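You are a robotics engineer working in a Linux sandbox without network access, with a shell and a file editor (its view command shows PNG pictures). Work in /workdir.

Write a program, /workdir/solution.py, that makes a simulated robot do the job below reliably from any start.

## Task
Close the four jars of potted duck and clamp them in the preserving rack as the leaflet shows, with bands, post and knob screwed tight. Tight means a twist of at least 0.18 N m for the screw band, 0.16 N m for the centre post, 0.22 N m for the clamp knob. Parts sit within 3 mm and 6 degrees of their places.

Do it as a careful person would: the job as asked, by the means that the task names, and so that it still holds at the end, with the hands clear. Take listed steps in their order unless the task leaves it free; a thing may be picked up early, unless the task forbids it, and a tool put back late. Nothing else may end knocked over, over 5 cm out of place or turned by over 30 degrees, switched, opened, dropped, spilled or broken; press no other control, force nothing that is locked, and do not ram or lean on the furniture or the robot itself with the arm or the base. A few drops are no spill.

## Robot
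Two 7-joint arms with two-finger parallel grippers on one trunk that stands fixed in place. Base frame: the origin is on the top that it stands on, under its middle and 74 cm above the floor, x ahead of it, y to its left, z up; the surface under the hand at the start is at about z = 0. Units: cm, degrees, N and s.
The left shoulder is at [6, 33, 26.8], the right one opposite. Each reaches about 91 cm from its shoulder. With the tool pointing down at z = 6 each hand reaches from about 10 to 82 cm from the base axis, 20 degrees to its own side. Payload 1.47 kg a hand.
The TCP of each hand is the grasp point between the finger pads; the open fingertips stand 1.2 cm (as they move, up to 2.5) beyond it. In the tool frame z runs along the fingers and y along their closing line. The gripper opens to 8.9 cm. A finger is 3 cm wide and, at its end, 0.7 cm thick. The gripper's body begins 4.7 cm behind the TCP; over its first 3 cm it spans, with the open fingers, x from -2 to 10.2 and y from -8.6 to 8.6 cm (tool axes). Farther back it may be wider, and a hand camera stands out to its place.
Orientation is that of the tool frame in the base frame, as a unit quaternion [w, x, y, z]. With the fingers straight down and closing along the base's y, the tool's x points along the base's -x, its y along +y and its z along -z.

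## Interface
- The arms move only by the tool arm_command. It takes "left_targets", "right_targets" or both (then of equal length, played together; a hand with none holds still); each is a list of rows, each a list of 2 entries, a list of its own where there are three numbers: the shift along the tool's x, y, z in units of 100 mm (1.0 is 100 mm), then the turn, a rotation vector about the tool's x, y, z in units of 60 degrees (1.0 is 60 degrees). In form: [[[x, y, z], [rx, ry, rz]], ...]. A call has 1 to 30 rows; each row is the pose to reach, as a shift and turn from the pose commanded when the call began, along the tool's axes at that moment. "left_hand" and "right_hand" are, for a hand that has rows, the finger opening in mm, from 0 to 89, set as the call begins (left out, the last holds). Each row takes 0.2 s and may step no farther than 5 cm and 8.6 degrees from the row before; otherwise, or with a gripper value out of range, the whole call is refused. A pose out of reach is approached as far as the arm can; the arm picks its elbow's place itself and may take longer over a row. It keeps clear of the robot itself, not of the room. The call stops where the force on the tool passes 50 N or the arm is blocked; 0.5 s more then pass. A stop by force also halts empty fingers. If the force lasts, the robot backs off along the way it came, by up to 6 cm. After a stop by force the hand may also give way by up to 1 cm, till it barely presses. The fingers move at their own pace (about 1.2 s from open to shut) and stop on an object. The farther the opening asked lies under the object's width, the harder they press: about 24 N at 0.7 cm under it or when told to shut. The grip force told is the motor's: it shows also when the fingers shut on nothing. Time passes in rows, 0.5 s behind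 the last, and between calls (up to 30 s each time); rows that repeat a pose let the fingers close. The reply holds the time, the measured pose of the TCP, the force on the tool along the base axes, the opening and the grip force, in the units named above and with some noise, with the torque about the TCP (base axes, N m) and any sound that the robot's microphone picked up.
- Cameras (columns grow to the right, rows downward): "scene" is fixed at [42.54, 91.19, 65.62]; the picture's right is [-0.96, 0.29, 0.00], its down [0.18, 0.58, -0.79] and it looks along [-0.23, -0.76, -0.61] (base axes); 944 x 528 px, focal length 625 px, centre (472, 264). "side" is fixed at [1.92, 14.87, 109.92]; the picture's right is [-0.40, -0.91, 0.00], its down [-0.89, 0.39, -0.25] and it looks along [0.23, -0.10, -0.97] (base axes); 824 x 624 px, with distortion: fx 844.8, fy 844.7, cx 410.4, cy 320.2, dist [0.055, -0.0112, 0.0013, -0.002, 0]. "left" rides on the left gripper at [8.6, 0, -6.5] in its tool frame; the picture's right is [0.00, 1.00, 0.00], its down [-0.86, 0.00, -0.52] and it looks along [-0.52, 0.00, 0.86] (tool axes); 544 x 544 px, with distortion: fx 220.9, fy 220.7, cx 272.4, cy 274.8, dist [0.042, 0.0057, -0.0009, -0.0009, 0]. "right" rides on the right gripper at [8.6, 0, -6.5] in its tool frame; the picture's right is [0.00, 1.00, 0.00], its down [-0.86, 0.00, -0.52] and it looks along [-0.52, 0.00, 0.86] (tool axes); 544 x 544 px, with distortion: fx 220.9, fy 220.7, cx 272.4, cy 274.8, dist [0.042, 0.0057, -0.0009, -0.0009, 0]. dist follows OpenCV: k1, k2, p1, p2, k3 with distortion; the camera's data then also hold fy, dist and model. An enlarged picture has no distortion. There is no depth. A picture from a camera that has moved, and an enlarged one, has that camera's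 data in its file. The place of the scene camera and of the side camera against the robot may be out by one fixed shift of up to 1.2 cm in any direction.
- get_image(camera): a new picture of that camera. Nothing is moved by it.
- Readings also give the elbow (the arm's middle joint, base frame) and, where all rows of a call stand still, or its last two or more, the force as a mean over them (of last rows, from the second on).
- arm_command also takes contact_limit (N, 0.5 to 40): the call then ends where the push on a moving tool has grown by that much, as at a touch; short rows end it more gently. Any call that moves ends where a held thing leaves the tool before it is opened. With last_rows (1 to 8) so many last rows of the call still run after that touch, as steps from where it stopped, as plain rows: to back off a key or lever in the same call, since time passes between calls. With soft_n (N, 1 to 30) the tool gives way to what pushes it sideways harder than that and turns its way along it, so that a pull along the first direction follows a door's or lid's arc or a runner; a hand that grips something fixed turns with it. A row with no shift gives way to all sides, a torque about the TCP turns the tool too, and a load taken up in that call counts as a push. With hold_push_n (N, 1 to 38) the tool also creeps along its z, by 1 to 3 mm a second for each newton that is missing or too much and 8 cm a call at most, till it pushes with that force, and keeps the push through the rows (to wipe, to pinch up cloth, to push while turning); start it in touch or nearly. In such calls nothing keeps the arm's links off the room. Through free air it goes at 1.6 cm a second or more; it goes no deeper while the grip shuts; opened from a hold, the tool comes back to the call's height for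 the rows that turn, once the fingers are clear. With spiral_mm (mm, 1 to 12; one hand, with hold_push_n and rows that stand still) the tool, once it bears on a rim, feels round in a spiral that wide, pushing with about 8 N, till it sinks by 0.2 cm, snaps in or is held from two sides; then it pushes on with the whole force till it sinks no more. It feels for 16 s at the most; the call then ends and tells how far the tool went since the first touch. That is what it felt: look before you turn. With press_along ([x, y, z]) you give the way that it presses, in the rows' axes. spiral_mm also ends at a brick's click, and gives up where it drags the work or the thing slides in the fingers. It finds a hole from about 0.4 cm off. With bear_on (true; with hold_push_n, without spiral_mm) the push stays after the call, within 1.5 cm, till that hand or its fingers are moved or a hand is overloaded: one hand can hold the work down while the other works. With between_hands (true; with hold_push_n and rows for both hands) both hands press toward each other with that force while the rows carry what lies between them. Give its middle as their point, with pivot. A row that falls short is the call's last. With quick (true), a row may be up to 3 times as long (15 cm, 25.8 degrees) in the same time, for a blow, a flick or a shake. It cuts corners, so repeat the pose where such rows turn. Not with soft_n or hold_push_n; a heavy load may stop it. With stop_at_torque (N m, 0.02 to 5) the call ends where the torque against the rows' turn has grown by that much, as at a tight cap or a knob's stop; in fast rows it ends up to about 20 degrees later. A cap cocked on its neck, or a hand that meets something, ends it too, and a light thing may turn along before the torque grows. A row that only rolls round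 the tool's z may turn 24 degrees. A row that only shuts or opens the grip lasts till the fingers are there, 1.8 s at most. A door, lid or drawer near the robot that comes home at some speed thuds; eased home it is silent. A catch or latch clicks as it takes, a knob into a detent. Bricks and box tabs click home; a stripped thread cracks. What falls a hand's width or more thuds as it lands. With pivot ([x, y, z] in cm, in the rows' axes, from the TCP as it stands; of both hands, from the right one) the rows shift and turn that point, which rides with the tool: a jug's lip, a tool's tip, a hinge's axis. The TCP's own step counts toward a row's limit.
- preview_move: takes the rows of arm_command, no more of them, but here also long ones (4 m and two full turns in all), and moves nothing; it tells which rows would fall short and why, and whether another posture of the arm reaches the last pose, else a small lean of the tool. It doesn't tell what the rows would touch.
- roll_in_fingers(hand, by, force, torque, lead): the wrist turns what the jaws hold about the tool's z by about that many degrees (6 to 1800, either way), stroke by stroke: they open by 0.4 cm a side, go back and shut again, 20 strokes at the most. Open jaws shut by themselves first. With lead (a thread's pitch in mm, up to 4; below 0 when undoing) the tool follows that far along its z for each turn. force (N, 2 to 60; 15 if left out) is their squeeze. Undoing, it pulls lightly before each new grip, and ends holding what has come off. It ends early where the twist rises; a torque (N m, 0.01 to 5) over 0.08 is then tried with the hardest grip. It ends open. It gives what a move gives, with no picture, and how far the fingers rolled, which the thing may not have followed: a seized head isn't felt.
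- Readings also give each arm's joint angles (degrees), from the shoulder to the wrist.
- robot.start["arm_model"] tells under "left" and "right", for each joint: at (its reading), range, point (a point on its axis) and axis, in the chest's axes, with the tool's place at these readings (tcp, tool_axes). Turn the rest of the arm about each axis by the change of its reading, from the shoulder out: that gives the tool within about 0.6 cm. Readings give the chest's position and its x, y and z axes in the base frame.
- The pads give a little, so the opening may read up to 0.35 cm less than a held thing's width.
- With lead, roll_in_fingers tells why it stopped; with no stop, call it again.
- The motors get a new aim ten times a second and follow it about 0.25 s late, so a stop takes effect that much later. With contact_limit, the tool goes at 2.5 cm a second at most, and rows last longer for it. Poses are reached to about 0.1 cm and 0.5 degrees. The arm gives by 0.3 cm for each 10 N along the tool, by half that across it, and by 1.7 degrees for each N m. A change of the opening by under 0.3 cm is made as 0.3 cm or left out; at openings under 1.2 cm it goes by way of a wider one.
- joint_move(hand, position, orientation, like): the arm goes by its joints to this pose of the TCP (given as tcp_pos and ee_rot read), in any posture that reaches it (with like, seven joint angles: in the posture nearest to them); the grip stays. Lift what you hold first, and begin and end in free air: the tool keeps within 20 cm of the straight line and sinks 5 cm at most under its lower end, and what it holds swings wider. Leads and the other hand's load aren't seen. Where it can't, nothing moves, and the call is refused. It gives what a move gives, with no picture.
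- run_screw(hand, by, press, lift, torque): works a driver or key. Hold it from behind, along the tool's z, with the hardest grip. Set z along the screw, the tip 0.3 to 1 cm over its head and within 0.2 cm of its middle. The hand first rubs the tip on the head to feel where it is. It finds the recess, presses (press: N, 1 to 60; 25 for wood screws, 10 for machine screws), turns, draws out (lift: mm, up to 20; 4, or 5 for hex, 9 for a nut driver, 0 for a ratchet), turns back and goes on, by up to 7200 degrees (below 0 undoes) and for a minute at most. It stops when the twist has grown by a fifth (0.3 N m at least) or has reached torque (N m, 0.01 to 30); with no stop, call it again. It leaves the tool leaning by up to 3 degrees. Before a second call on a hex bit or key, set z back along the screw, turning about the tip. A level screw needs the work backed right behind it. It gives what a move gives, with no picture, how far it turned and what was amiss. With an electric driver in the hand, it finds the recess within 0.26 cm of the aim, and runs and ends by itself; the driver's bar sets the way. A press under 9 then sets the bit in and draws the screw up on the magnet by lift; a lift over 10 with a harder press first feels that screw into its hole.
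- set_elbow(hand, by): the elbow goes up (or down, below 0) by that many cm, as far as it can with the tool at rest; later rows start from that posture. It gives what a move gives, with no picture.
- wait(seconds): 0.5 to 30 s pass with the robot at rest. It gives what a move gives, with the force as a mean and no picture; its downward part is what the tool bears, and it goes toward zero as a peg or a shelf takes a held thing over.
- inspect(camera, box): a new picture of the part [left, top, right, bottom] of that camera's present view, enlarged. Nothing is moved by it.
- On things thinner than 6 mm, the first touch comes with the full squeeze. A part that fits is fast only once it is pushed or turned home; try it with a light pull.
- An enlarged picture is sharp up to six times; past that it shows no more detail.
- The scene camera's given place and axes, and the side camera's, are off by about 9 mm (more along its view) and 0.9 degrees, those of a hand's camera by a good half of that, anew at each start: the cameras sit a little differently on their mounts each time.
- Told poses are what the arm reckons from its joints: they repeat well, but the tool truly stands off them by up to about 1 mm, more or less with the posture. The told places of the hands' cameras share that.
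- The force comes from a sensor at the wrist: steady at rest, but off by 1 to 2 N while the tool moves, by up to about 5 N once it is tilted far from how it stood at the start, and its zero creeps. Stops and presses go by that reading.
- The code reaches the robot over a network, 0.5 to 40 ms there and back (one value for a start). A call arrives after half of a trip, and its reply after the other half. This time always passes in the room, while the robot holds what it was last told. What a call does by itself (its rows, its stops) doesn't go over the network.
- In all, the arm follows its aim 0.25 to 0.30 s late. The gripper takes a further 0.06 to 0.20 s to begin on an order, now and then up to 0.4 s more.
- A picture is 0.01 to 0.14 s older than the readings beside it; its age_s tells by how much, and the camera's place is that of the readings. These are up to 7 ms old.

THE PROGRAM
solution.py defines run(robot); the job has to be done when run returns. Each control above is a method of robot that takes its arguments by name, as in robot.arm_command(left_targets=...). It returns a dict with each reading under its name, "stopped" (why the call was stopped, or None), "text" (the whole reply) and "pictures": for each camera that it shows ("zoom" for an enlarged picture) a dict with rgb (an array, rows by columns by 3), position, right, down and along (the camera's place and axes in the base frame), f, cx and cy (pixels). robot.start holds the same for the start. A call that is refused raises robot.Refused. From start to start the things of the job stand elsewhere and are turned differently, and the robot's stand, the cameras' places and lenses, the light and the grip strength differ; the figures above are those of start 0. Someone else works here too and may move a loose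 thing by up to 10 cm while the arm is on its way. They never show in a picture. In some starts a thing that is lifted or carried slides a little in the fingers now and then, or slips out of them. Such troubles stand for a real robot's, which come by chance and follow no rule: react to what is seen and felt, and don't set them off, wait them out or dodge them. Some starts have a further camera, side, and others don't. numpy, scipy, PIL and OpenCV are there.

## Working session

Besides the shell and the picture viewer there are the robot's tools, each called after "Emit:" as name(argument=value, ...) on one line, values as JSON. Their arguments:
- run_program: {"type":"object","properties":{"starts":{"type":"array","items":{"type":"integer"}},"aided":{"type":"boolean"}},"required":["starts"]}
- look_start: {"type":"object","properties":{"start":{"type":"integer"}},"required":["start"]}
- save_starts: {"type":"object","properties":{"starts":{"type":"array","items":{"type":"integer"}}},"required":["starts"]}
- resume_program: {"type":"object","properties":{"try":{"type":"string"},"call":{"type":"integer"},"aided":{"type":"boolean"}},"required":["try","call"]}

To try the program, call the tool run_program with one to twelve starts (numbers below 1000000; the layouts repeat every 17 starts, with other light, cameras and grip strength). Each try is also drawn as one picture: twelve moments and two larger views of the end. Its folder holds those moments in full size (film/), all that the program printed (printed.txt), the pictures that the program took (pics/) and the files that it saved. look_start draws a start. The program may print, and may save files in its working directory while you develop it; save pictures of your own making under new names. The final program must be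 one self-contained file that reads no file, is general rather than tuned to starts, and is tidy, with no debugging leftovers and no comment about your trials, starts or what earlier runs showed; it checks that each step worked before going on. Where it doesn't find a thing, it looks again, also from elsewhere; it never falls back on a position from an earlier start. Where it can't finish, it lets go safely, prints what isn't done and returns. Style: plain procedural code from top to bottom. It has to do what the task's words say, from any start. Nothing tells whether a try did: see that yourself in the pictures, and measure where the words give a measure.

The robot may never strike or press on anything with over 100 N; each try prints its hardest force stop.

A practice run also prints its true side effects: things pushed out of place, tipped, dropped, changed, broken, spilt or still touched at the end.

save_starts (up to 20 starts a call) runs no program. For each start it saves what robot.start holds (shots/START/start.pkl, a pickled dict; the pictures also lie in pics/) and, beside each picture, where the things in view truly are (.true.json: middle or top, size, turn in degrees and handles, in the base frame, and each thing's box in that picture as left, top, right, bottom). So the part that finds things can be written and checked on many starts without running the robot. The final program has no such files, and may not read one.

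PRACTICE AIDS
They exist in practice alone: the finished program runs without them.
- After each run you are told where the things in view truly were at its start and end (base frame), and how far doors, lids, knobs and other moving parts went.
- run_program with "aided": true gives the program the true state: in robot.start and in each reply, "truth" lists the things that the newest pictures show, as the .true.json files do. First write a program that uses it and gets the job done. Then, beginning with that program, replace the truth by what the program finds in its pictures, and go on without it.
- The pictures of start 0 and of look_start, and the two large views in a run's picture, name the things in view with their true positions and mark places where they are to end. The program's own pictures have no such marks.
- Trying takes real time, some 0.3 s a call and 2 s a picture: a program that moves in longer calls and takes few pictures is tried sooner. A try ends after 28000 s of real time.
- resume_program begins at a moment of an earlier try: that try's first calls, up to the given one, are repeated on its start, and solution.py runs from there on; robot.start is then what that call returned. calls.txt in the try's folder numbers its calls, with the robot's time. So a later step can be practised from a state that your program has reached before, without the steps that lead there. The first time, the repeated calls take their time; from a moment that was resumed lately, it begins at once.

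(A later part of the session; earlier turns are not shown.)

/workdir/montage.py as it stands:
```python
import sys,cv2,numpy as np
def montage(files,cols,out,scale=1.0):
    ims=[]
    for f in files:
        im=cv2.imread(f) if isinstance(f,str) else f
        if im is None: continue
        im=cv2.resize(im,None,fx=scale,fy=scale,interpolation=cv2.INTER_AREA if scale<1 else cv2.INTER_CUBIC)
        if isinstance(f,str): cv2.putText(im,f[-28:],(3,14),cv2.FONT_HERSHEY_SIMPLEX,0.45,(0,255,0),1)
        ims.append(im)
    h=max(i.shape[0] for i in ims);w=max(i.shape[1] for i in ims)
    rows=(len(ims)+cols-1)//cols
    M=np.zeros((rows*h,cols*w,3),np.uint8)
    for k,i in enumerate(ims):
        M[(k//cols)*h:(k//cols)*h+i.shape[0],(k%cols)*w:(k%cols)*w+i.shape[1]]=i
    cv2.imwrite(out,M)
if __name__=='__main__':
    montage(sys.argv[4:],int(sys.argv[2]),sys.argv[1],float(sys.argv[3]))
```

View /workdir/v/m1.png

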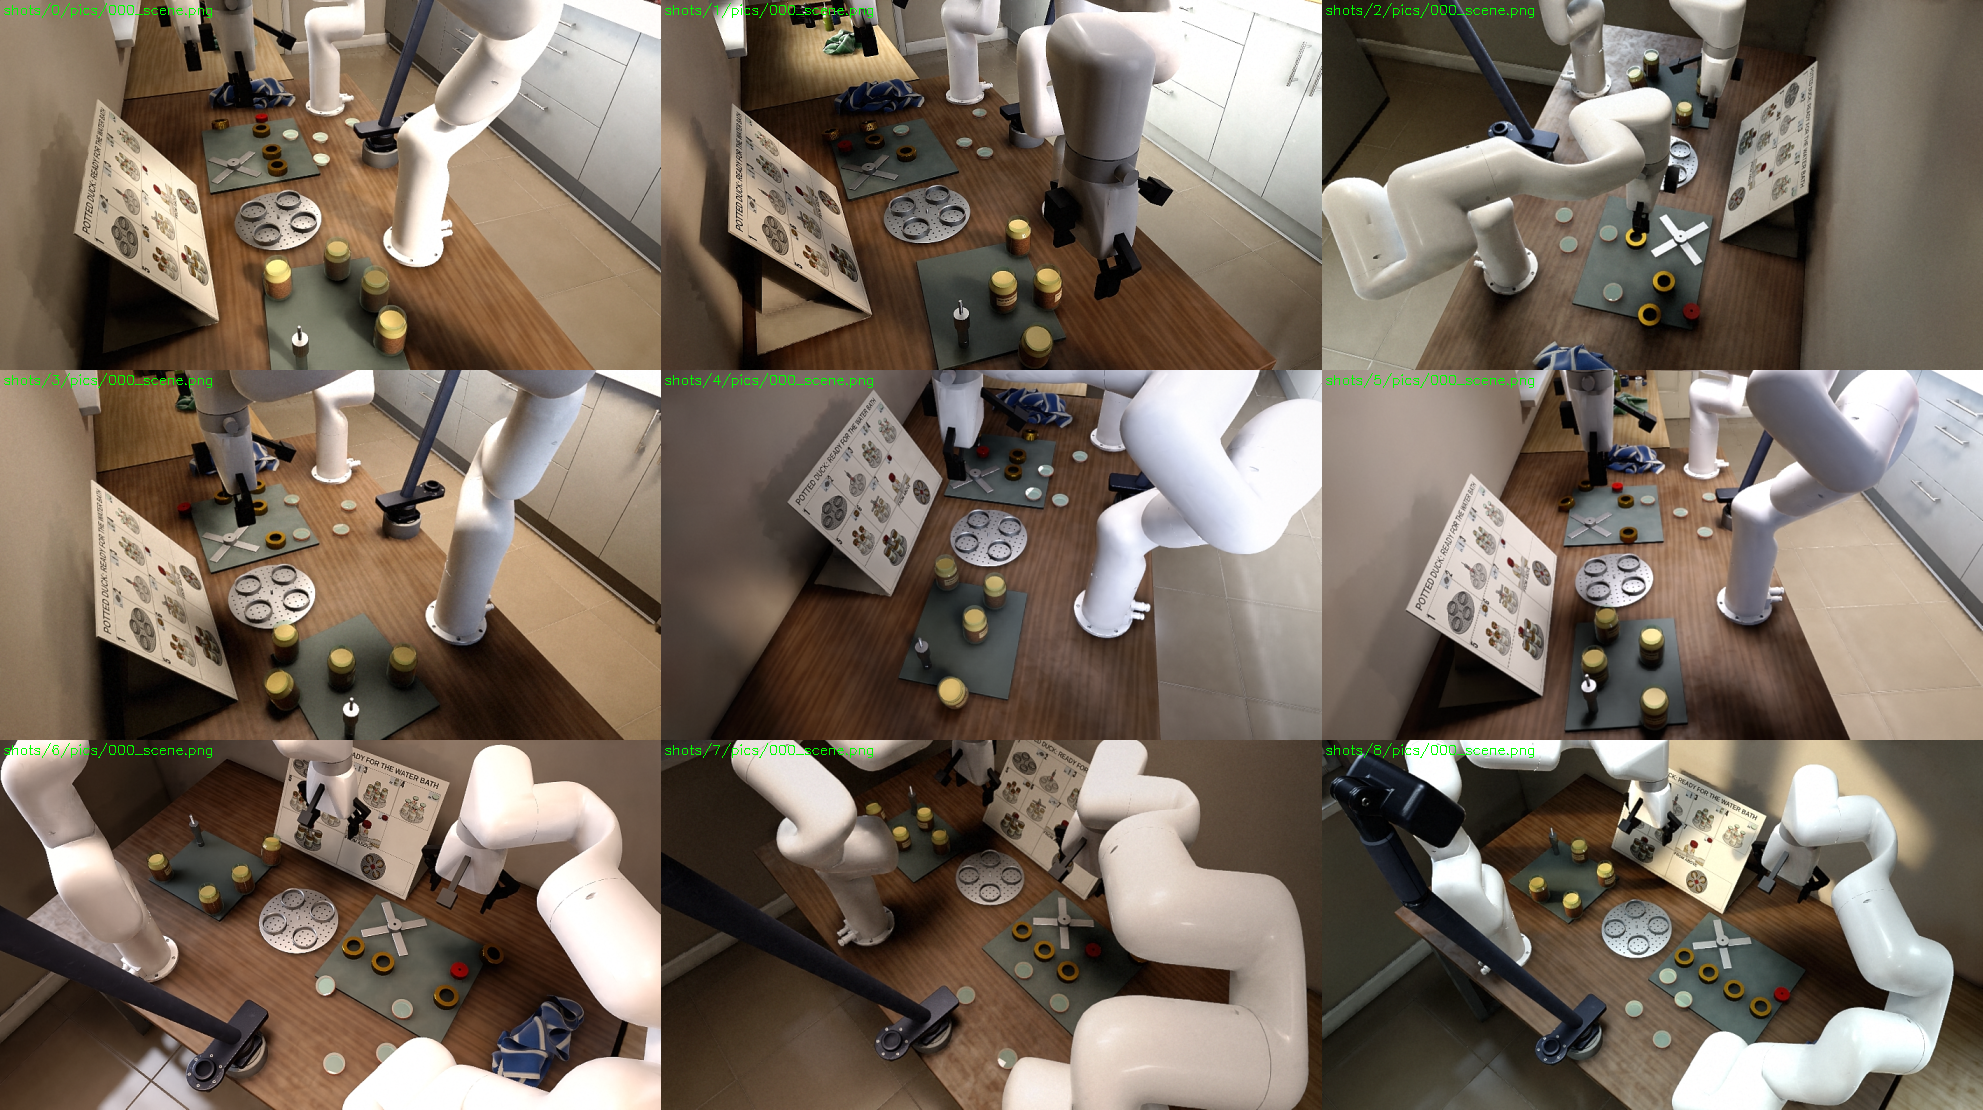

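View /workdir/v/m2.png

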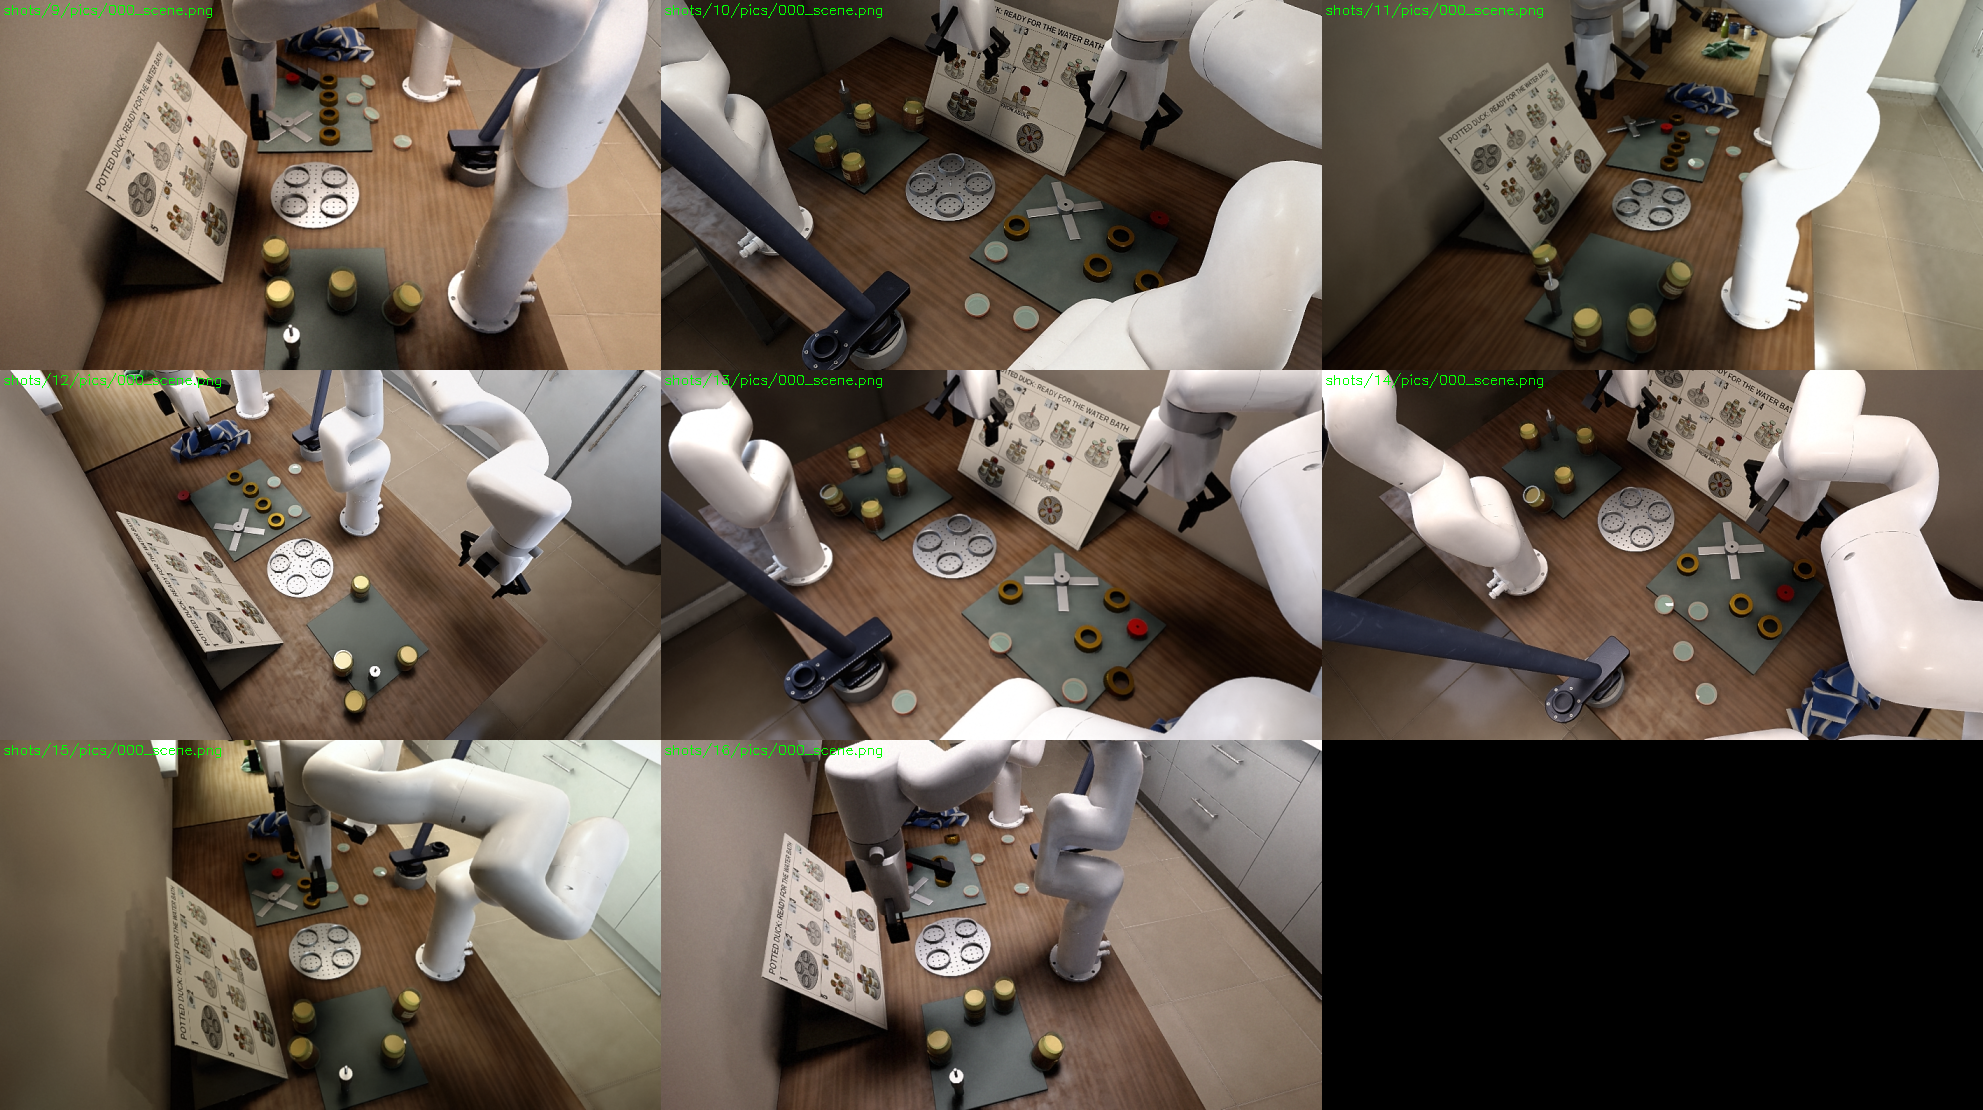

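```bash
cd /workdir; mkdir -p dev; cat > dev/base.py <<'EOF'
import numpy as np, cv2, pickle, math
from scipy.spatial.transform import Rotation as Rot
S={}
def quat_R(q): return Rot.from_quat([q[1],q[2],q[3],q[0]]).as_matrix()
def R_quat(R):
    q=Rot.from_matrix(R).as_quat(); return [float(q[3]),float(q[0]),float(q[1]),float(q[2])]
DOWN=np.diag([-1.,1.,-1.])
def down(yaw=0): return Rot.from_euler('z',yaw,degrees=True).as_matrix()@DOWN
def init(robot):
    S['r']=robot; S['last']=robot.start
    for h in('left','right'):
        S[h]=(np.array(robot.start[h+'_tcp_pos'],float),quat_R(robot.start[h+'_ee_rot']))
def sync(h):
    S[h]=(np.array(S['last'][h+'_tcp_pos'],float),quat_R(S['last'][h+'_ee_rot']))
def show(r,h):
    print('t',r['time_s'],h,r[h+'_tcp_pos'],r[h+'_ee_rot'],'F',r[h+'_wrist_force'],'T',r[h+'_ft_torque'],'gap',r[h+'_finger_gap'],r[h+'_grip_force'],'J',r[h+'_joint angles'],'stop',r['stopped'])
def move(h,p,R=None,step=4.5,rstep=8,gap=None,hold=0,**kw):
    p0,R0=S[h]; p=np.array(p,float); R=R0 if R is None else R
    rv=Rot.from_matrix(R0.T@R).as_rotvec(degrees=True)
    n=max(1,int(math.ceil(max(np.linalg.norm(p-p0)/step,np.linalg.norm(rv)/rstep))))
    poses=[(p0+(p-p0)*(i+1)/n,R0@Rot.from_rotvec(rv*(i+1)/n,degrees=True).as_matrix()) for i in range(n)]+[(p,R)]*hold
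    while poses:
        ch,poses=poses[:30],poses[30:]
        p0,R0=S[h]
        rows=[[(R0.T@(a-p0)/10).tolist(),(Rot.from_matrix(R0.T@b).as_rotvec(degrees=True)/60).tolist()] for a,b in ch]
        a={h+'_targets':rows}
        if gap is not None: a[h+'_hand']=gap
        r=S['r'].arm_command(**a,**kw); S['last']=r; S[h]=ch[-1]
        if r['stopped']:
            sync(h); break
    show(r,h)
    return r
def save(name,pic):
    cv2.imwrite(name+'.png',pic['rgb'][:,:,::-1])
def project(pic,P):
    d=np.atleast_2d(P)-pic['position']
    x=d@pic['right']/(d@pic['along']); y=d@pic['down']/(d@pic['along'])
    if 'dist' in pic:
        k1,k2,p1,p2,k3=pic['dist']; r2=x*x+y*y; g=1+k1*r2+k2*r2*r2+k3*r2**3
        x,y=x*g+2*p1*x*y+p2*(r2+2*x*x),y*g+p1*(r2+2*y*y)+2*p2*x*y
    return np.stack([pic['f']*x+pic['cx'],pic.get('fy',pic['f'])*y+pic['cy']],-1)
def zoom(cam,pic,P,half,name):
    u,v=project(pic,P)[0]
    r=S['r'].inspect(camera=cam,box=[int(u-half),int(v-half),int(u+half),int(v+half)])
    save(name,r['pictures']['zoom']); return r
EOF
cat dev/base.py > solution.py; cat >> solution.py <<'EOF'
def run(robot):
    init(robot)
    r=robot.get_image(camera='left'); print(r['text']); print(r.keys(), r['pictures'].keys())
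    r=robot.inspect(camera='left',box=[140,240,480,480]); z=r['pictures']['zoom']; print({k:(v if k!='rgb' else v.shape) for k,v in z.items()}); save('z0',z)
    r=move('left',[36,17,32],down(0),gap=89); print(r['text']); print(r['pictures'].keys())
    r=move('left',[36,17,36],down(0)@Rot.from_euler('y',-20,degrees=True).as_matrix())
    r=robot.get_image(camera='left'); save('l1',r['pictures']['left'])
    for i,b in enumerate([[140,130,280,270],[260,130,400,270],[140,230,280,370],[260,230,400,370],[120,110,420,400]]):
        r=robot.inspect(camera='left',box=b); save('z1_%d'%i,r['pictures']['zoom'])
    sc=robot.get_image(camera='scene')['pictures']['scene']
    for n,P in dict(rack=[31.8,17,1],jar=[35.7,37.2,4.5],post=[35.4,53.7,8],band=[28.2,-1,2],lid=[15.9,-2.9,.8],cross=[38.8,-6,1.8],knob=[27.4,-29.3,1.1]).items():
        try: zoom('scene',sc,P,70 if n=='rack' else 42,'s_'+n)
        except robot.Refused as e: print(n,e)
EOF
```

```text
(no output)
```

Emit:
run_program(starts=[0], aided=true)

```text
start 0: the program ran to its end; ended at 3 s after 18 calls; force stops 0; side effects: none; picture: runs/002_start0/film.png
truly, at the start (base frame, cm): preserving rack middle [31.8, 17.0, 1.0], turned -80.0 degrees; potted duck jar middle [19.6, 44.8, 4.5], turned -24.0 degrees; glass lid middle [15.9, -2.9, 0.8], turned -113.0 degrees; potted duck jar middle [23.8, 35.9, 4.5], turned 32.0 degrees; glass lid middle [1.3, -19.5, 0.7], turned 138.0 degrees; potted duck jar middle [35.7, 37.2, 4.5], turned 81.0 degrees; glass lid middle [21.2, -16.6, 1.6], turned -90.0 degrees; potted duck jar middle [20.3, 53.6, 4.5], turned 46.0 degrees; glass lid middle [13.0, -14.0, 0.7], turned 157.0 degrees; hold-down cross middle [38.8, -6.0, 1.8], turned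 -90.0 degrees; screw band middle [28.2, -1.0, 2.0], turned 90.0 degrees; screw band middle [28.2, -8.8, 2.0], turned 90.0 degrees; screw band middle [28.9, -21.0, 2.0], turned -159.0 degrees; screw band middle [40.0, -29.0, 1.7], turned -127.0 degrees; centre post middle [35.4, 53.7, 6.4], turned 84.0 degrees; clamp knob middle [27.4, -29.3, 1.1], turned -120.0 degrees
truly, at the end (base frame, cm): preserving rack middle [31.8, 17.0, 1.0], turned -80.0 degrees; potted duck jar middle [19.6, 44.8, 4.5], turned -24.0 degrees; glass lid middle [15.9, -2.9, 0.8], turned -113.0 degrees; potted duck jar middle [23.8, 35.9, 4.5], turned 32.0 degrees; glass lid middle [1.3, -19.5, 0.7], turned 138.0 degrees; potted duck jar middle [35.7, 37.2, 4.5], turned 81.0 degrees; glass lid middle [21.2, -16.6, 1.6], turned -90.0 degrees; potted duck jar middle [20.3, 53.6, 4.5], turned 46.0 degrees; glass lid middle [13.0, -14.0, 0.7], turned 157.0 degrees; hold-down cross middle [38.8, -6.0, 1.8], turned -90.0 degrees; screw band middle [28.2, -1.0, 2.0], turned 90.0 degrees; screw band middle [28.2, -8.8, 2.0], turned 90.0 degrees; screw band middle [28.9, -21.0, 2.0], turned -159.0 degrees; screw band middle [40.0, -29.0, 1.7], turned -127.0 degrees; centre post middle [35.4, 53.7, 6.4], turned 84.0 degrees; clamp knob middle [27.4, -29.3, 1.1], turned -120.0 degrees
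taken
dict_keys(['stopped', 'text', 'taken', 'truth', 'pictures']) dict_keys(['left'])
{'position': array([27.63, 14.89, 38.44]), 'right': array([1.e-04, 1.e+00, 3.e-04]), 'down': array([ 8.564e-01, -2.000e-04,  5.164e-01]), 'along': array([ 5.164e-01,  2.000e-04, -8.564e-01]), 'f': 364.0, 'cx': 214.1, 'cy': 137.2, 'age_s': 0.029, 'rgb': (544, 544, 3)}
t 0.9 left [35.95, 16.97, 31.97] [0.0, 0.0, 1.0, 0.0] F [0.1, -0.2, 0.4] T [0.04, 0.02, 0.0] gap 8.88 0.1 J [60.1, -30.6, -24.6, 127.4, -12.4, 81.1, -139.4] stop None
time_s: 0.9
left_tcp_pos: [35.95, 16.97, 31.97]
left_ee_rot: [0.0, 0.0, 1.0, 0.0]
left_wrist_force: [0.1, -0.2, 0.4]
left_ft_torque: [0.04, 0.02, 0.0]
left_finger_gap: 8.88
left_grip_force: 0.1
left_joint angles: [60.1, -30.6, -24.6, 127.4, -12.4, 81.1, -139.4]
left_elbow: [2.5, 43.4, 54.5]
right_tcp_pos: [43.89, -14.7, 27.87]
right_ee_rot: [0.0, 0.0, 1.0, 0.0]
right_wrist_force: [0.0, -0.1, 0.0]
right_ft_torque: [0.01, 0.0, 0.0]
right_finger_gap: 8.88
right_grip_force: 0.0
right_joint angles: [83.4, -18.4, -51.0, 119.8, -14.9, 72.6, -141.6]
right_elbow: [9.29, -39.51, 55.69]
left joints allow a turn about the tool's z of: [100.0, -360.0]
chest position: [-0.01, 0.01, 26.78]
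chest axes: [[1.0, 0.0, 0.0], [0.0, 1.0, 0.0], [0.0, 0.0, 1.0]]
dict_keys([])
t 2.1 left [35.99, 17.02, 36.0] [0.174, 0.003, 0.985, -0.001] F [0.2, -0.3, 0.0] T [0.05, 0.02, 0.01] gap 8.88 0.0 J [56.4, -42.6, -14.0, 135.2, -24.5, 73.0, -131.0] stop None
```

```bash
cd /workdir; ls -R runs/002_start0; cat runs/002_start0/calls.txt; cd runs/002_start0; python3 ../../montage.py ../../v/m1.png 3 1 z0.png l1.png z1_*.png
```

```text
runs/002_start0:
calls.txt
film
film.png
l1.png
pics
printed.txt
s_band.png
s_cross.png
s_jar.png
s_knob.png
s_lid.png
s_post.png
s_rack.png
solution.py
z0.png
z1_0.png
z1_1.png
z1_2.png
z1_3.png
z1_4.png

runs/002_start0/film:
00_0s.png
01_0s.png
02_0s.png
03_2s.png
04_2s.png
05_2s.png
06_2s.png
07_2s.png
08_2s.png
09_3s.png
10_3s.png
11_3s.png

runs/002_start0/pics:
000_left.json
000_left.png
000_right.json
000_right.png
000_scene.json
000_scene.png
000_side.json
000_side.png
001_left.json
001_left.png
002_zoom.json
002_zoom.png
005_left.json
005_left.png
006_zoom.json
006_zoom.png
007_zoom.json
007_zoom.png
008_zoom.json
008_zoom.png
009_zoom.json
009_zoom.png
010_zoom.json
010_zoom.png
011_scene.json
011_scene.png
012_zoom.json
012_zoom.png
013_zoom.json
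013_zoom.png
014_zoom.json
014_zoom.png
015_zoom.json
015_zoom.png
016_zoom.json
016_zoom.png
017_zoom.json
017_zoom.png
018_zoom.json
018_zoom.png
1 0.1 s get_image
2 0.1 s inspect
3 0.9 s arm_command
4 2.1 s arm_command
5 2.1 s get_image
6 2.2 s inspect
7 2.2 s inspect
8 2.3 s inspect
9 2.3 s inspect
10 2.4 s inspect
11 2.4 s get_image
12 2.4 s inspect
13 2.5 s inspect
14 2.6 s inspect
15 2.6 s inspect
16 2.7 s inspect
17 2.8 s inspect
18 2.8 s inspect
```

View /workdir/v/m1.png

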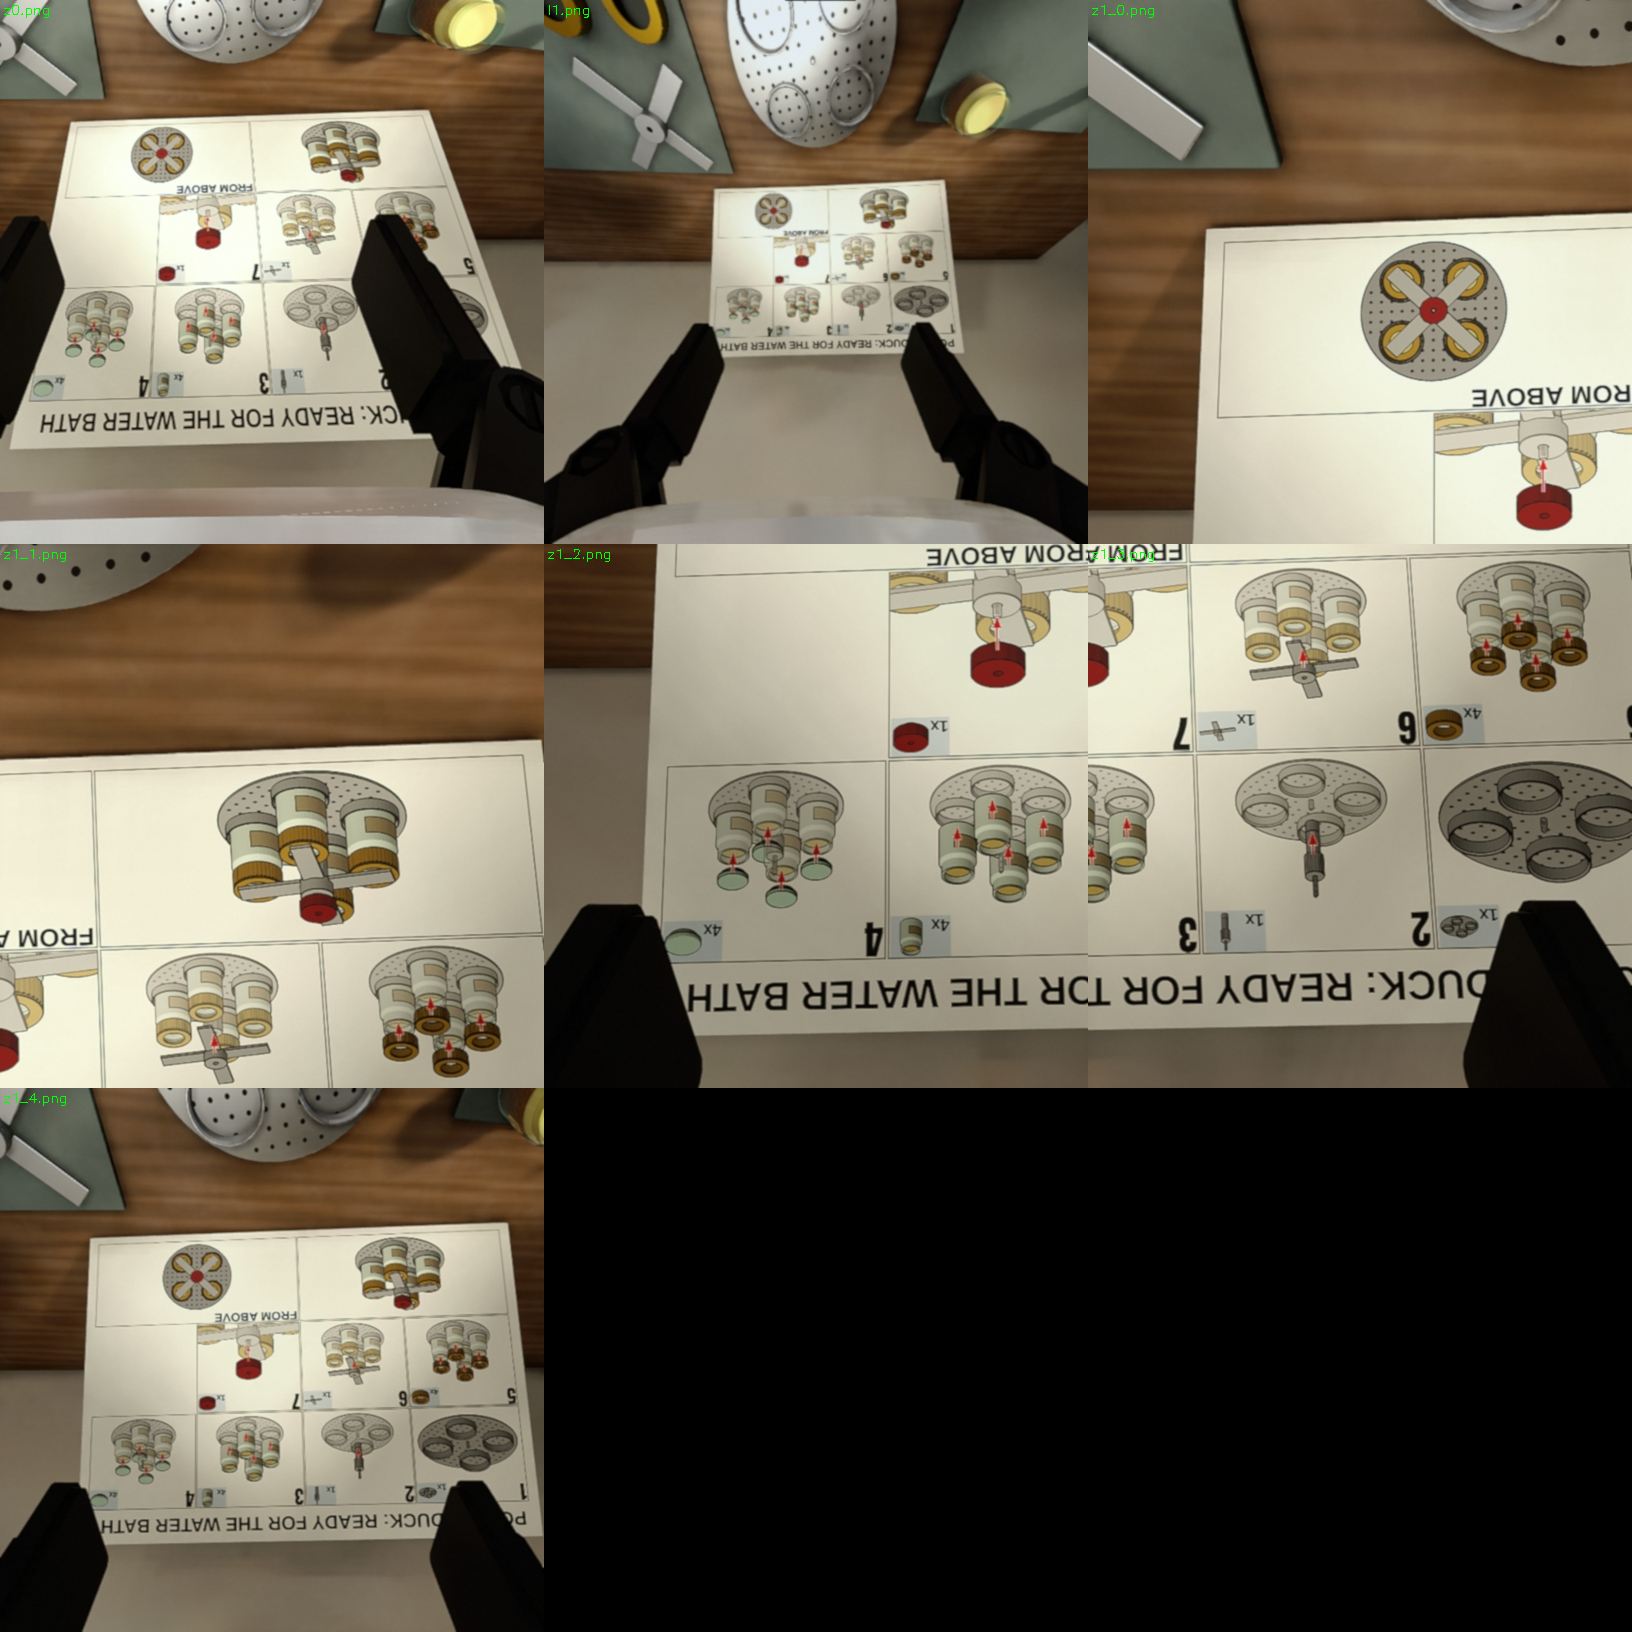

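```bash
cd /workdir/runs/002_start0; python3 ../../montage.py ../../v/m1.png 3 0.7 s_*.png; python3 -c "
import cv2;print(cv2.imread('s_rack.png').shape)"; cat pics/012_zoom.json
```

```text
(528, 944, 3)
{"position": [42.54, 91.19, 65.62], "right": [-0.9574, 0.2888, 0.0], "down": [0.1764, 0.5848, -0.7917], "along": [-0.2287, -0.758, -0.6109], "f": 2356.9, "cx": 739.8, "cy": 124.5, "age_s": 0.015}
```

View /workdir/v/m1.png

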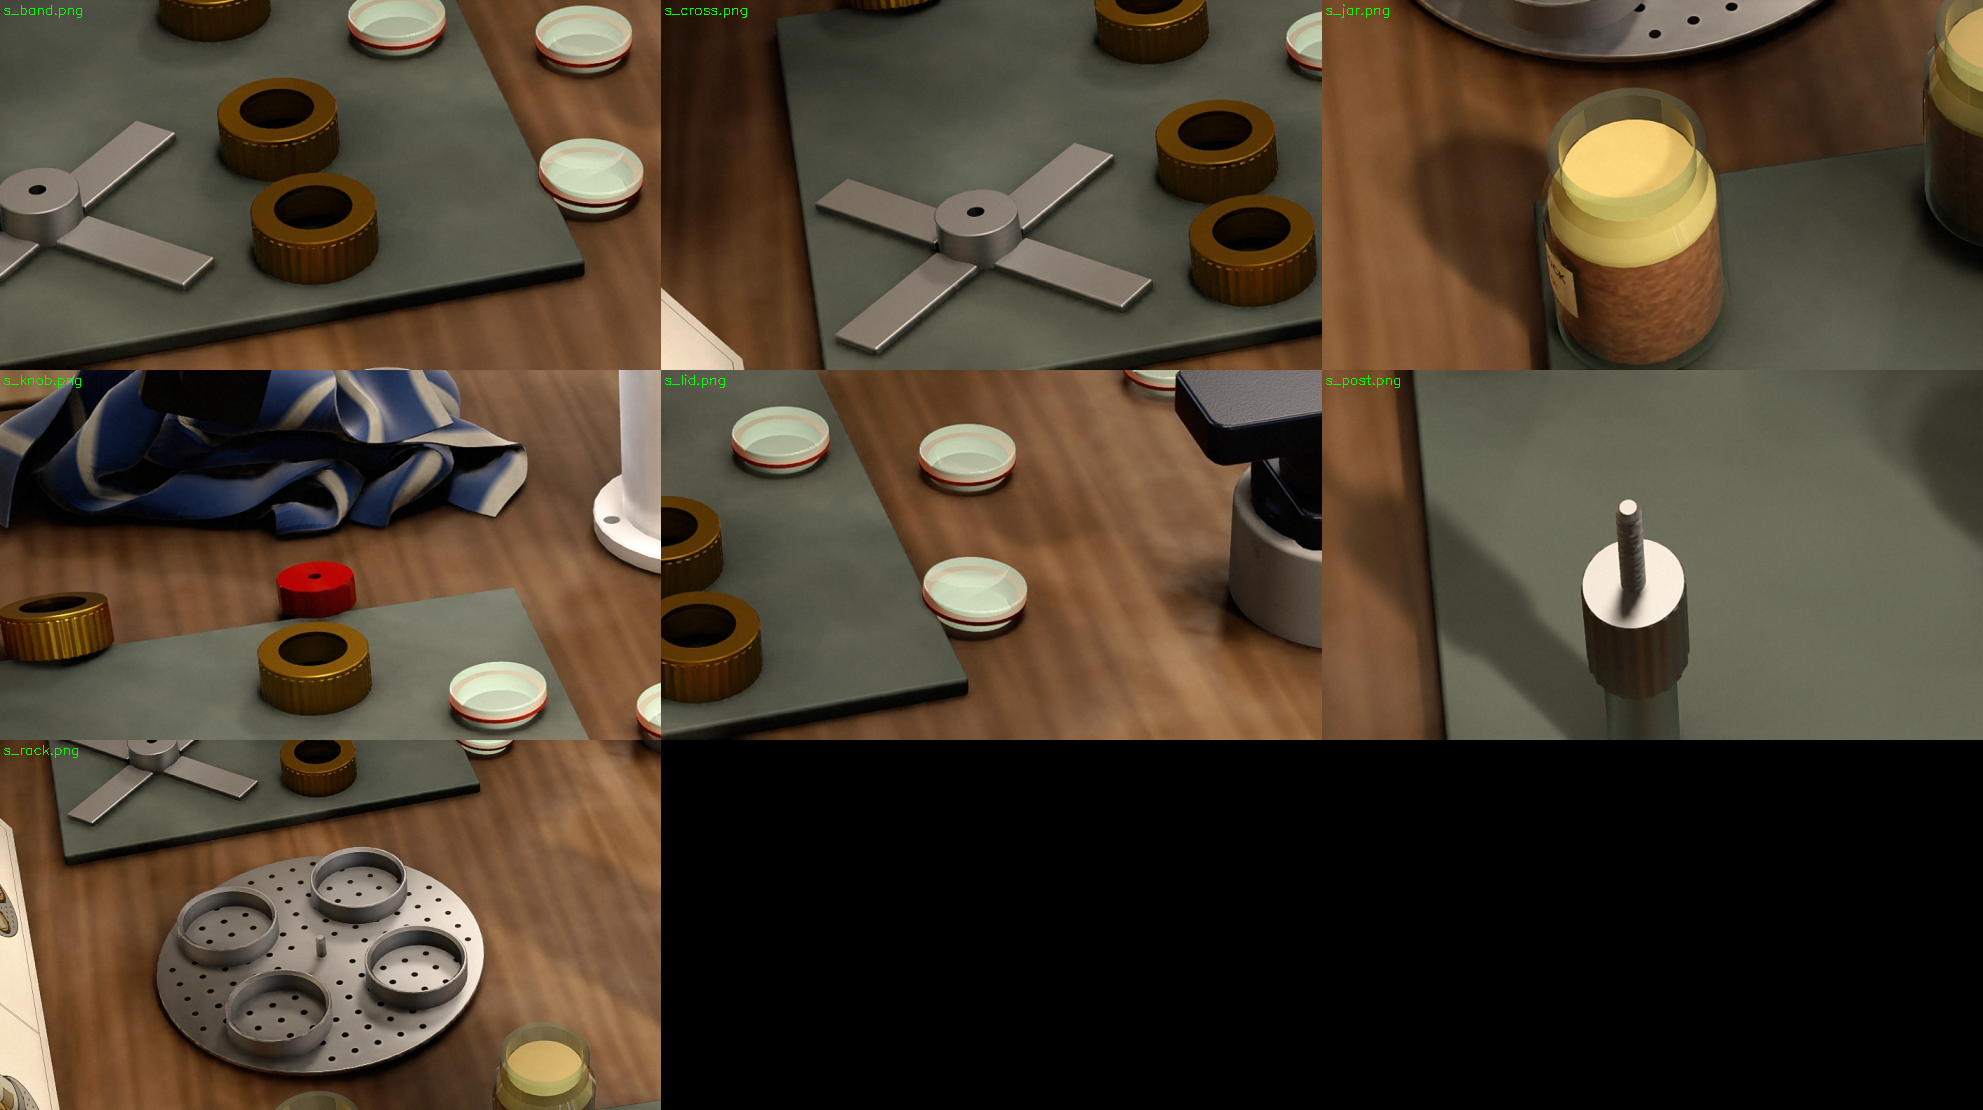

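View /workdir/runs/002_start0/film.png

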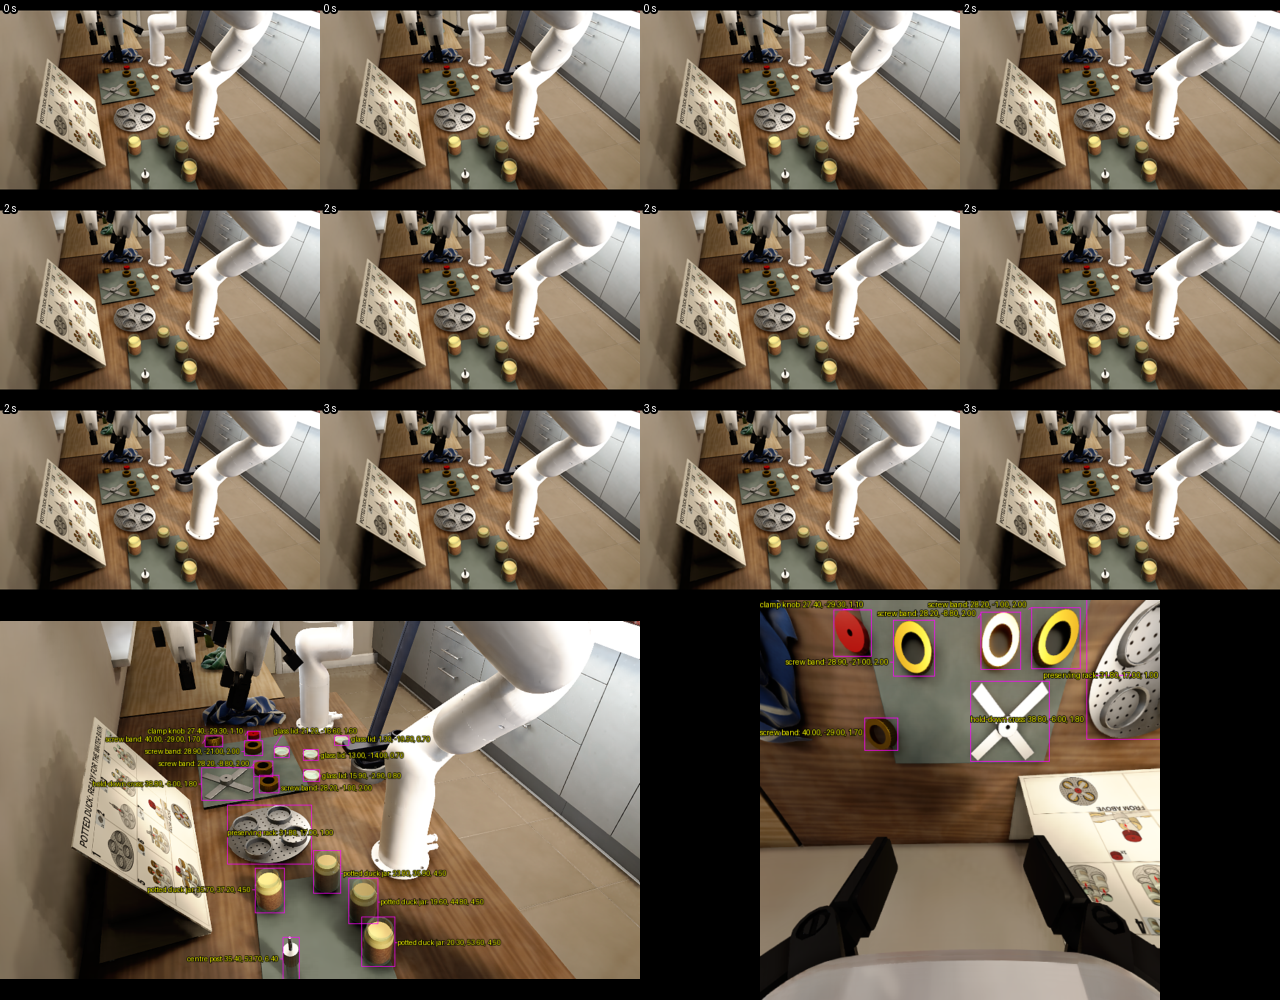

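```bash
cd /workdir; cat >> dev/base.py <<'EOF'
def things(r,name): return [t for t in r['truth'] if t['name']==name] if isinstance(r['truth'],list) else [t for t in r['truth']['things'] if t['name']==name]
def campose(h):
    p,R=np.array(S['last'][h+'_tcp_pos']),quat_R(S['last'][h+'_ee_rot'])
    return dict(position=p+R@[8.6,0,-6.5],right=R@[0,1,0],down=R@[-.8563,0,-.5166],along=R@[-.5166,0,.8563],f=220.9,cx=272.4,cy=274.8,dist=[0.042,0.0057,0,0,0])
def hzoom(h,P,size,name):
    c=campose(h); d=(np.array(P)-c['position'])@c['along']
    half=max(45,220.9*size/d)
    u,v=project(c,P)[0]
    b=[max(0,int(u-half)),max(0,int(v-half)),min(544,int(u+half)),min(544,int(v+half))]
    r=S['r'].inspect(camera=h,box=b); z=r['pictures']['zoom']; save(name,z)
    pickle.dump(dict(z,tcp=S['last'][h+'_tcp_pos'],rot=S['last'][h+'_ee_rot']),open(name+'.pkl','wb')); return r
def Ry(a): return Rot.from_euler('y',a,degrees=True).as_matrix()
def Rx(a): return Rot.from_euler('x',a,degrees=True).as_matrix()
def Rz(a): return Rot.from_euler('z',a,degrees=True).as_matrix()
EOF
cat dev/base.py > solution.py; cat >> solution.py <<'EOF'
def run(robot):
    init(robot)
    print(type(robot.start['truth']))
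    rack=np.array([31.8,17,0]); 
    k=0
    for dx,dy,z,yaw in [(8.6,0,14,0),(0,0,12,0),(-4,0,8,0),(0,0,12,45),(0,0,12,-45),(0,0,12,90),(0,0,12,-80),(0,0,22,0)]:
        move('left',rack+[dx,dy,z],down(yaw),hold=1); hzoom('left',rack,11.5,'rack%d'%k); hzoom('left',rack+[0,0,1],3,'stud%d'%k);k+=1
    post=np.array([35.4,53.7,0])
    move('left',post+[-3,0,22],down(0)); hzoom('left',post+[0,0,6],7,'post0')
    move('left',post+[-3,0,15],down(0)); hzoom('left',post+[0,0,6],7,'post1')
    jar=np.array([35.7,37.2,0])
    move('left',jar+[-3,0,15],down(0)); hzoom('left',jar+[0,0,5],5,'jar0')
    move('left',jar+[8,0,14],down(0)); hzoom('left',jar+[0,0,5],5,'jar1')
    move('left',jar+[0,0,16],down(0))
    move('left',post+[0,0,16],down(0))
    move('left',post+[0,0,8.5],down(0),gap=50,hold=2); hzoom('left',post+[0,0,6],7,'post2')
    r=move('left',post+[0,0,8.5],down(0),gap=0,hold=1);hzoom('left',post+[0,0,6],7,'post3')
    r=move('left',post+[0,0,18],down(0),hold=3);hzoom('left',post+[0,0,15],7,'post4')
    for n,P in dict(band=[28.2,-8.8,2],lid=[21.2,-16.6,1.6],cross=[38.8,-6,1.8],knob=[27.4,-29.3,1.1]).items():
        P=np.array(P)
        move('right',P+[8.6,0,8],down(0),hold=1); hzoom('right',P,8 if n=='cross' else 3.5,n+'0')
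        move('right',P+[-3,0,5],down(0),hold=1); hzoom('right',P,8 if n=='cross' else 3.5,n+'1')
    move('right',[30,-15,20],down(0))
    r=move('left',rack+[0,0,18],down(0),hold=1)
    r=move('left',rack+[0,0,11],down(0),hold=2);hzoom('left',rack+[0,0,5],7,'post5')
    r=robot.get_image(camera='scene'); print(r['truth'])
EOF
```

```text
(no output)
```

Emit:
run_program(starts=[0], aided=true)

```text
start 0: the program ran to its end; ended at 58 s after 61 calls; force stops 0; side effects: pd post is still touched; picture: runs/003_start0/film.png
truly, at the start (base frame, cm): preserving rack middle [31.8, 17.0, 1.0], turned -80.0 degrees; potted duck jar middle [19.6, 44.8, 4.5], turned -24.0 degrees; glass lid middle [15.9, -2.9, 0.8], turned -113.0 degrees; potted duck jar middle [23.8, 35.9, 4.5], turned 32.0 degrees; glass lid middle [1.3, -19.5, 0.7], turned 138.0 degrees; potted duck jar middle [35.7, 37.2, 4.5], turned 81.0 degrees; glass lid middle [21.2, -16.6, 1.6], turned -90.0 degrees; potted duck jar middle [20.3, 53.6, 4.5], turned 46.0 degrees; glass lid middle [13.0, -14.0, 0.7], turned 157.0 degrees; hold-down cross middle [38.8, -6.0, 1.8], turned -90.0 degrees; screw band middle [28.2, -1.0, 2.0], turned 90.0 degrees; screw band middle [28.2, -8.8, 2.0], turned 90.0 degrees; screw band middle [28.9, -21.0, 2.0], turned -159.0 degrees; screw band middle [40.0, -29.0, 1.7], turned -127.0 degrees; centre post middle [35.4, 53.7, 6.4], turned 84.0 degrees; clamp knob middle [27.4, -29.3, 1.1], turned -120.0 degrees
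truly, at the end (base frame, cm): preserving rack middle [31.8, 17.0, 1.0], turned -80.0 degrees; potted duck jar middle [19.6, 44.8, 4.5], turned -24.0 degrees; glass lid middle [15.9, -2.9, 0.8], turned -113.0 degrees; potted duck jar middle [23.8, 35.9, 4.5], turned 32.0 degrees; glass lid middle [1.3, -19.5, 0.7], turned 138.0 degrees; potted duck jar middle [35.7, 37.2, 4.5], turned 81.0 degrees; glass lid middle [21.2, -16.6, 1.6], turned -90.0 degrees; potted duck jar middle [20.3, 53.6, 4.5], turned 46.0 degrees; glass lid middle [13.0, -14.0, 0.7], turned 157.0 degrees; hold-down cross middle [38.8, -6.0, 1.8], turned -90.0 degrees; screw band middle [28.2, -1.0, 2.0], turned 90.0 degrees; screw band middle [28.2, -8.8, 2.0], turned 90.0 degrees; screw band middle [28.9, -21.0, 2.0], turned -159.0 degrees; screw band middle [40.0, -29.0, 1.7], turned -127.0 degrees; centre post middle [31.8, 17.0, 8.8], turned 84.0 degrees; clamp knob middle [27.4, -29.3, 1.1], turned -120.0 degrees
, -32.1, 150.2, -21.3, 65.3, -124.1] stop None
t 56.2 left [31.72, 16.99, 17.93] [0.0, 0.001, 1.0, 0.0] F [-0.1, 0.0, -0.7] T [0.0, 0.0, -0.01] gap 2.48 23.8 J [104.2, -66.3, -58.7, 148.5, -51.8, 84.6, -102.5] stop None
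t 57.6 left [31.73, 17.06, 10.96] [0.0, 0.001, 1.0, 0.0] F [0.1, -0.1, -0.5] T [0.02, 0.01, -0.01] gap 2.48 23.8 J [104.7, -65.2, -70.9, 154.1, -62.4, 75.7, -100.6] stop None
[{'name': 'preserving rack', 'centre': [31.8, 17.0, 1.0], 'size': [19.6, 19.6, 2.0], 'yaw': -80.0, 'tilt': 0, 'foot_top_z': [0.0, 2.1]}, {'name': 'potted duck jar', 'centre': [19.6, 44.8, 4.5], 'size': [5.2, 5.2, 7.2], 'yaw': -24.0, 'tilt': 0, 'foot_top_z': [0.9, 8.1]}, {'name': 'glass lid', 'centre': [15.9, -2.9, 0.8], 'size': [4.5, 4.5, 1.3], 'yaw': -113.0, 'tilt': 5, 'foot_top_z': [-0.1, 1.7]}, {'name': 'potted duck jar', 'centre': [23.8, 35.9, 4.5], 'size': [5.2, 5.2, 7.2], 'yaw': 32.0, 'tilt': 0, 'foot_top_z': [0.9, 8.1]}, {'name': 'glass lid', 'centre': [1.3, -19.5, 0.7], 'size': [4.5, 4.5, 1.3], 'yaw': 138.0, 'tilt': 0, 'foot_top_z': [0.0, 1.3]}, {'name': 'potted duck jar', 'centre': [35.7, 37.2, 4.5], 'size': [5.2, 5.2, 7.2], 'yaw': 81.0, 'tilt': 0, 'foot_top_z': [0.9, 8.1]}, {'name': 'glass lid', 'centre': [21.2, -16.6, 1.6], 'size': [4.5, 4.5, 1.3], 'yaw': -90.0, 'tilt': 0, 'foot_top_z': [0.9, 2.2]}, {'name': 'potted duck jar', 'centre': [20.3, 53.6, 4.5], 'size': [5.2, 5.2, 7.2], 'yaw': 46.0, 'tilt': 0, 'foot_top_z': [0.9, 8.1]}, {'name': 'glass lid', 'centre': [13.0, -14.0, 0.7], 'size': [4.5, 4.5, 1.3], 'yaw': 157.0, 'tilt': 0, 'foot_top_z': [0.0, 1.3]}, {'name': 'hold-down cross', 'centre': [38.8, -6.0, 1.8], 'size': [12.9, 12.9, 1.8], 'yaw': -90.0, 'tilt': 0, 'foot_top_z': [0.9, 2.7]}, {'name': 'screw band', 'centre': [28.2, -1.0, 2.0], 'size': [5.1, 5.1, 2.1], 'yaw': 90.0, 'tilt': 0, 'foot_top_z': [0.9, 3.0]}, {'name': 'screw band', 'centre': [28.2, -8.8, 2.0], 'size': [5.1, 5.1, 2.1], 'yaw': 90.0, 'tilt': 0, 'foot_top_z': [0.9, 3.0]}, {'name': 'screw band', 'centre': [28.9, -21.0, 2.0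], 'size': [5.1, 5.1, 2.1], 'yaw': -159.0, 'tilt': 0, 'foot_top_z': [0.9, 3.0]}, {'name': 'screw band', 'centre': [40.0, -29.0, 1.7], 'size': [5.1, 5.1, 2.1], 'yaw': -127.0, 'tilt': 16, 'foot_top_z': [-0.3, 3.7]}, {'name': 'centre post', 'centre': [31.8, 17.0, 8.8], 'size': [2.5, 2.5, 11.0], 'yaw': 84.0, 'tilt': 0, 'foot_top_z': [3.3, 14.4]}, {'name': 'clamp knob', 'centre': [27.4, -29.3, 1.1], 'size': [3.8, 3.8, 2.1], 'yaw': -120.0, 'tilt': 5, 'foot_top_z': [-0.2, 2.4]}]
```

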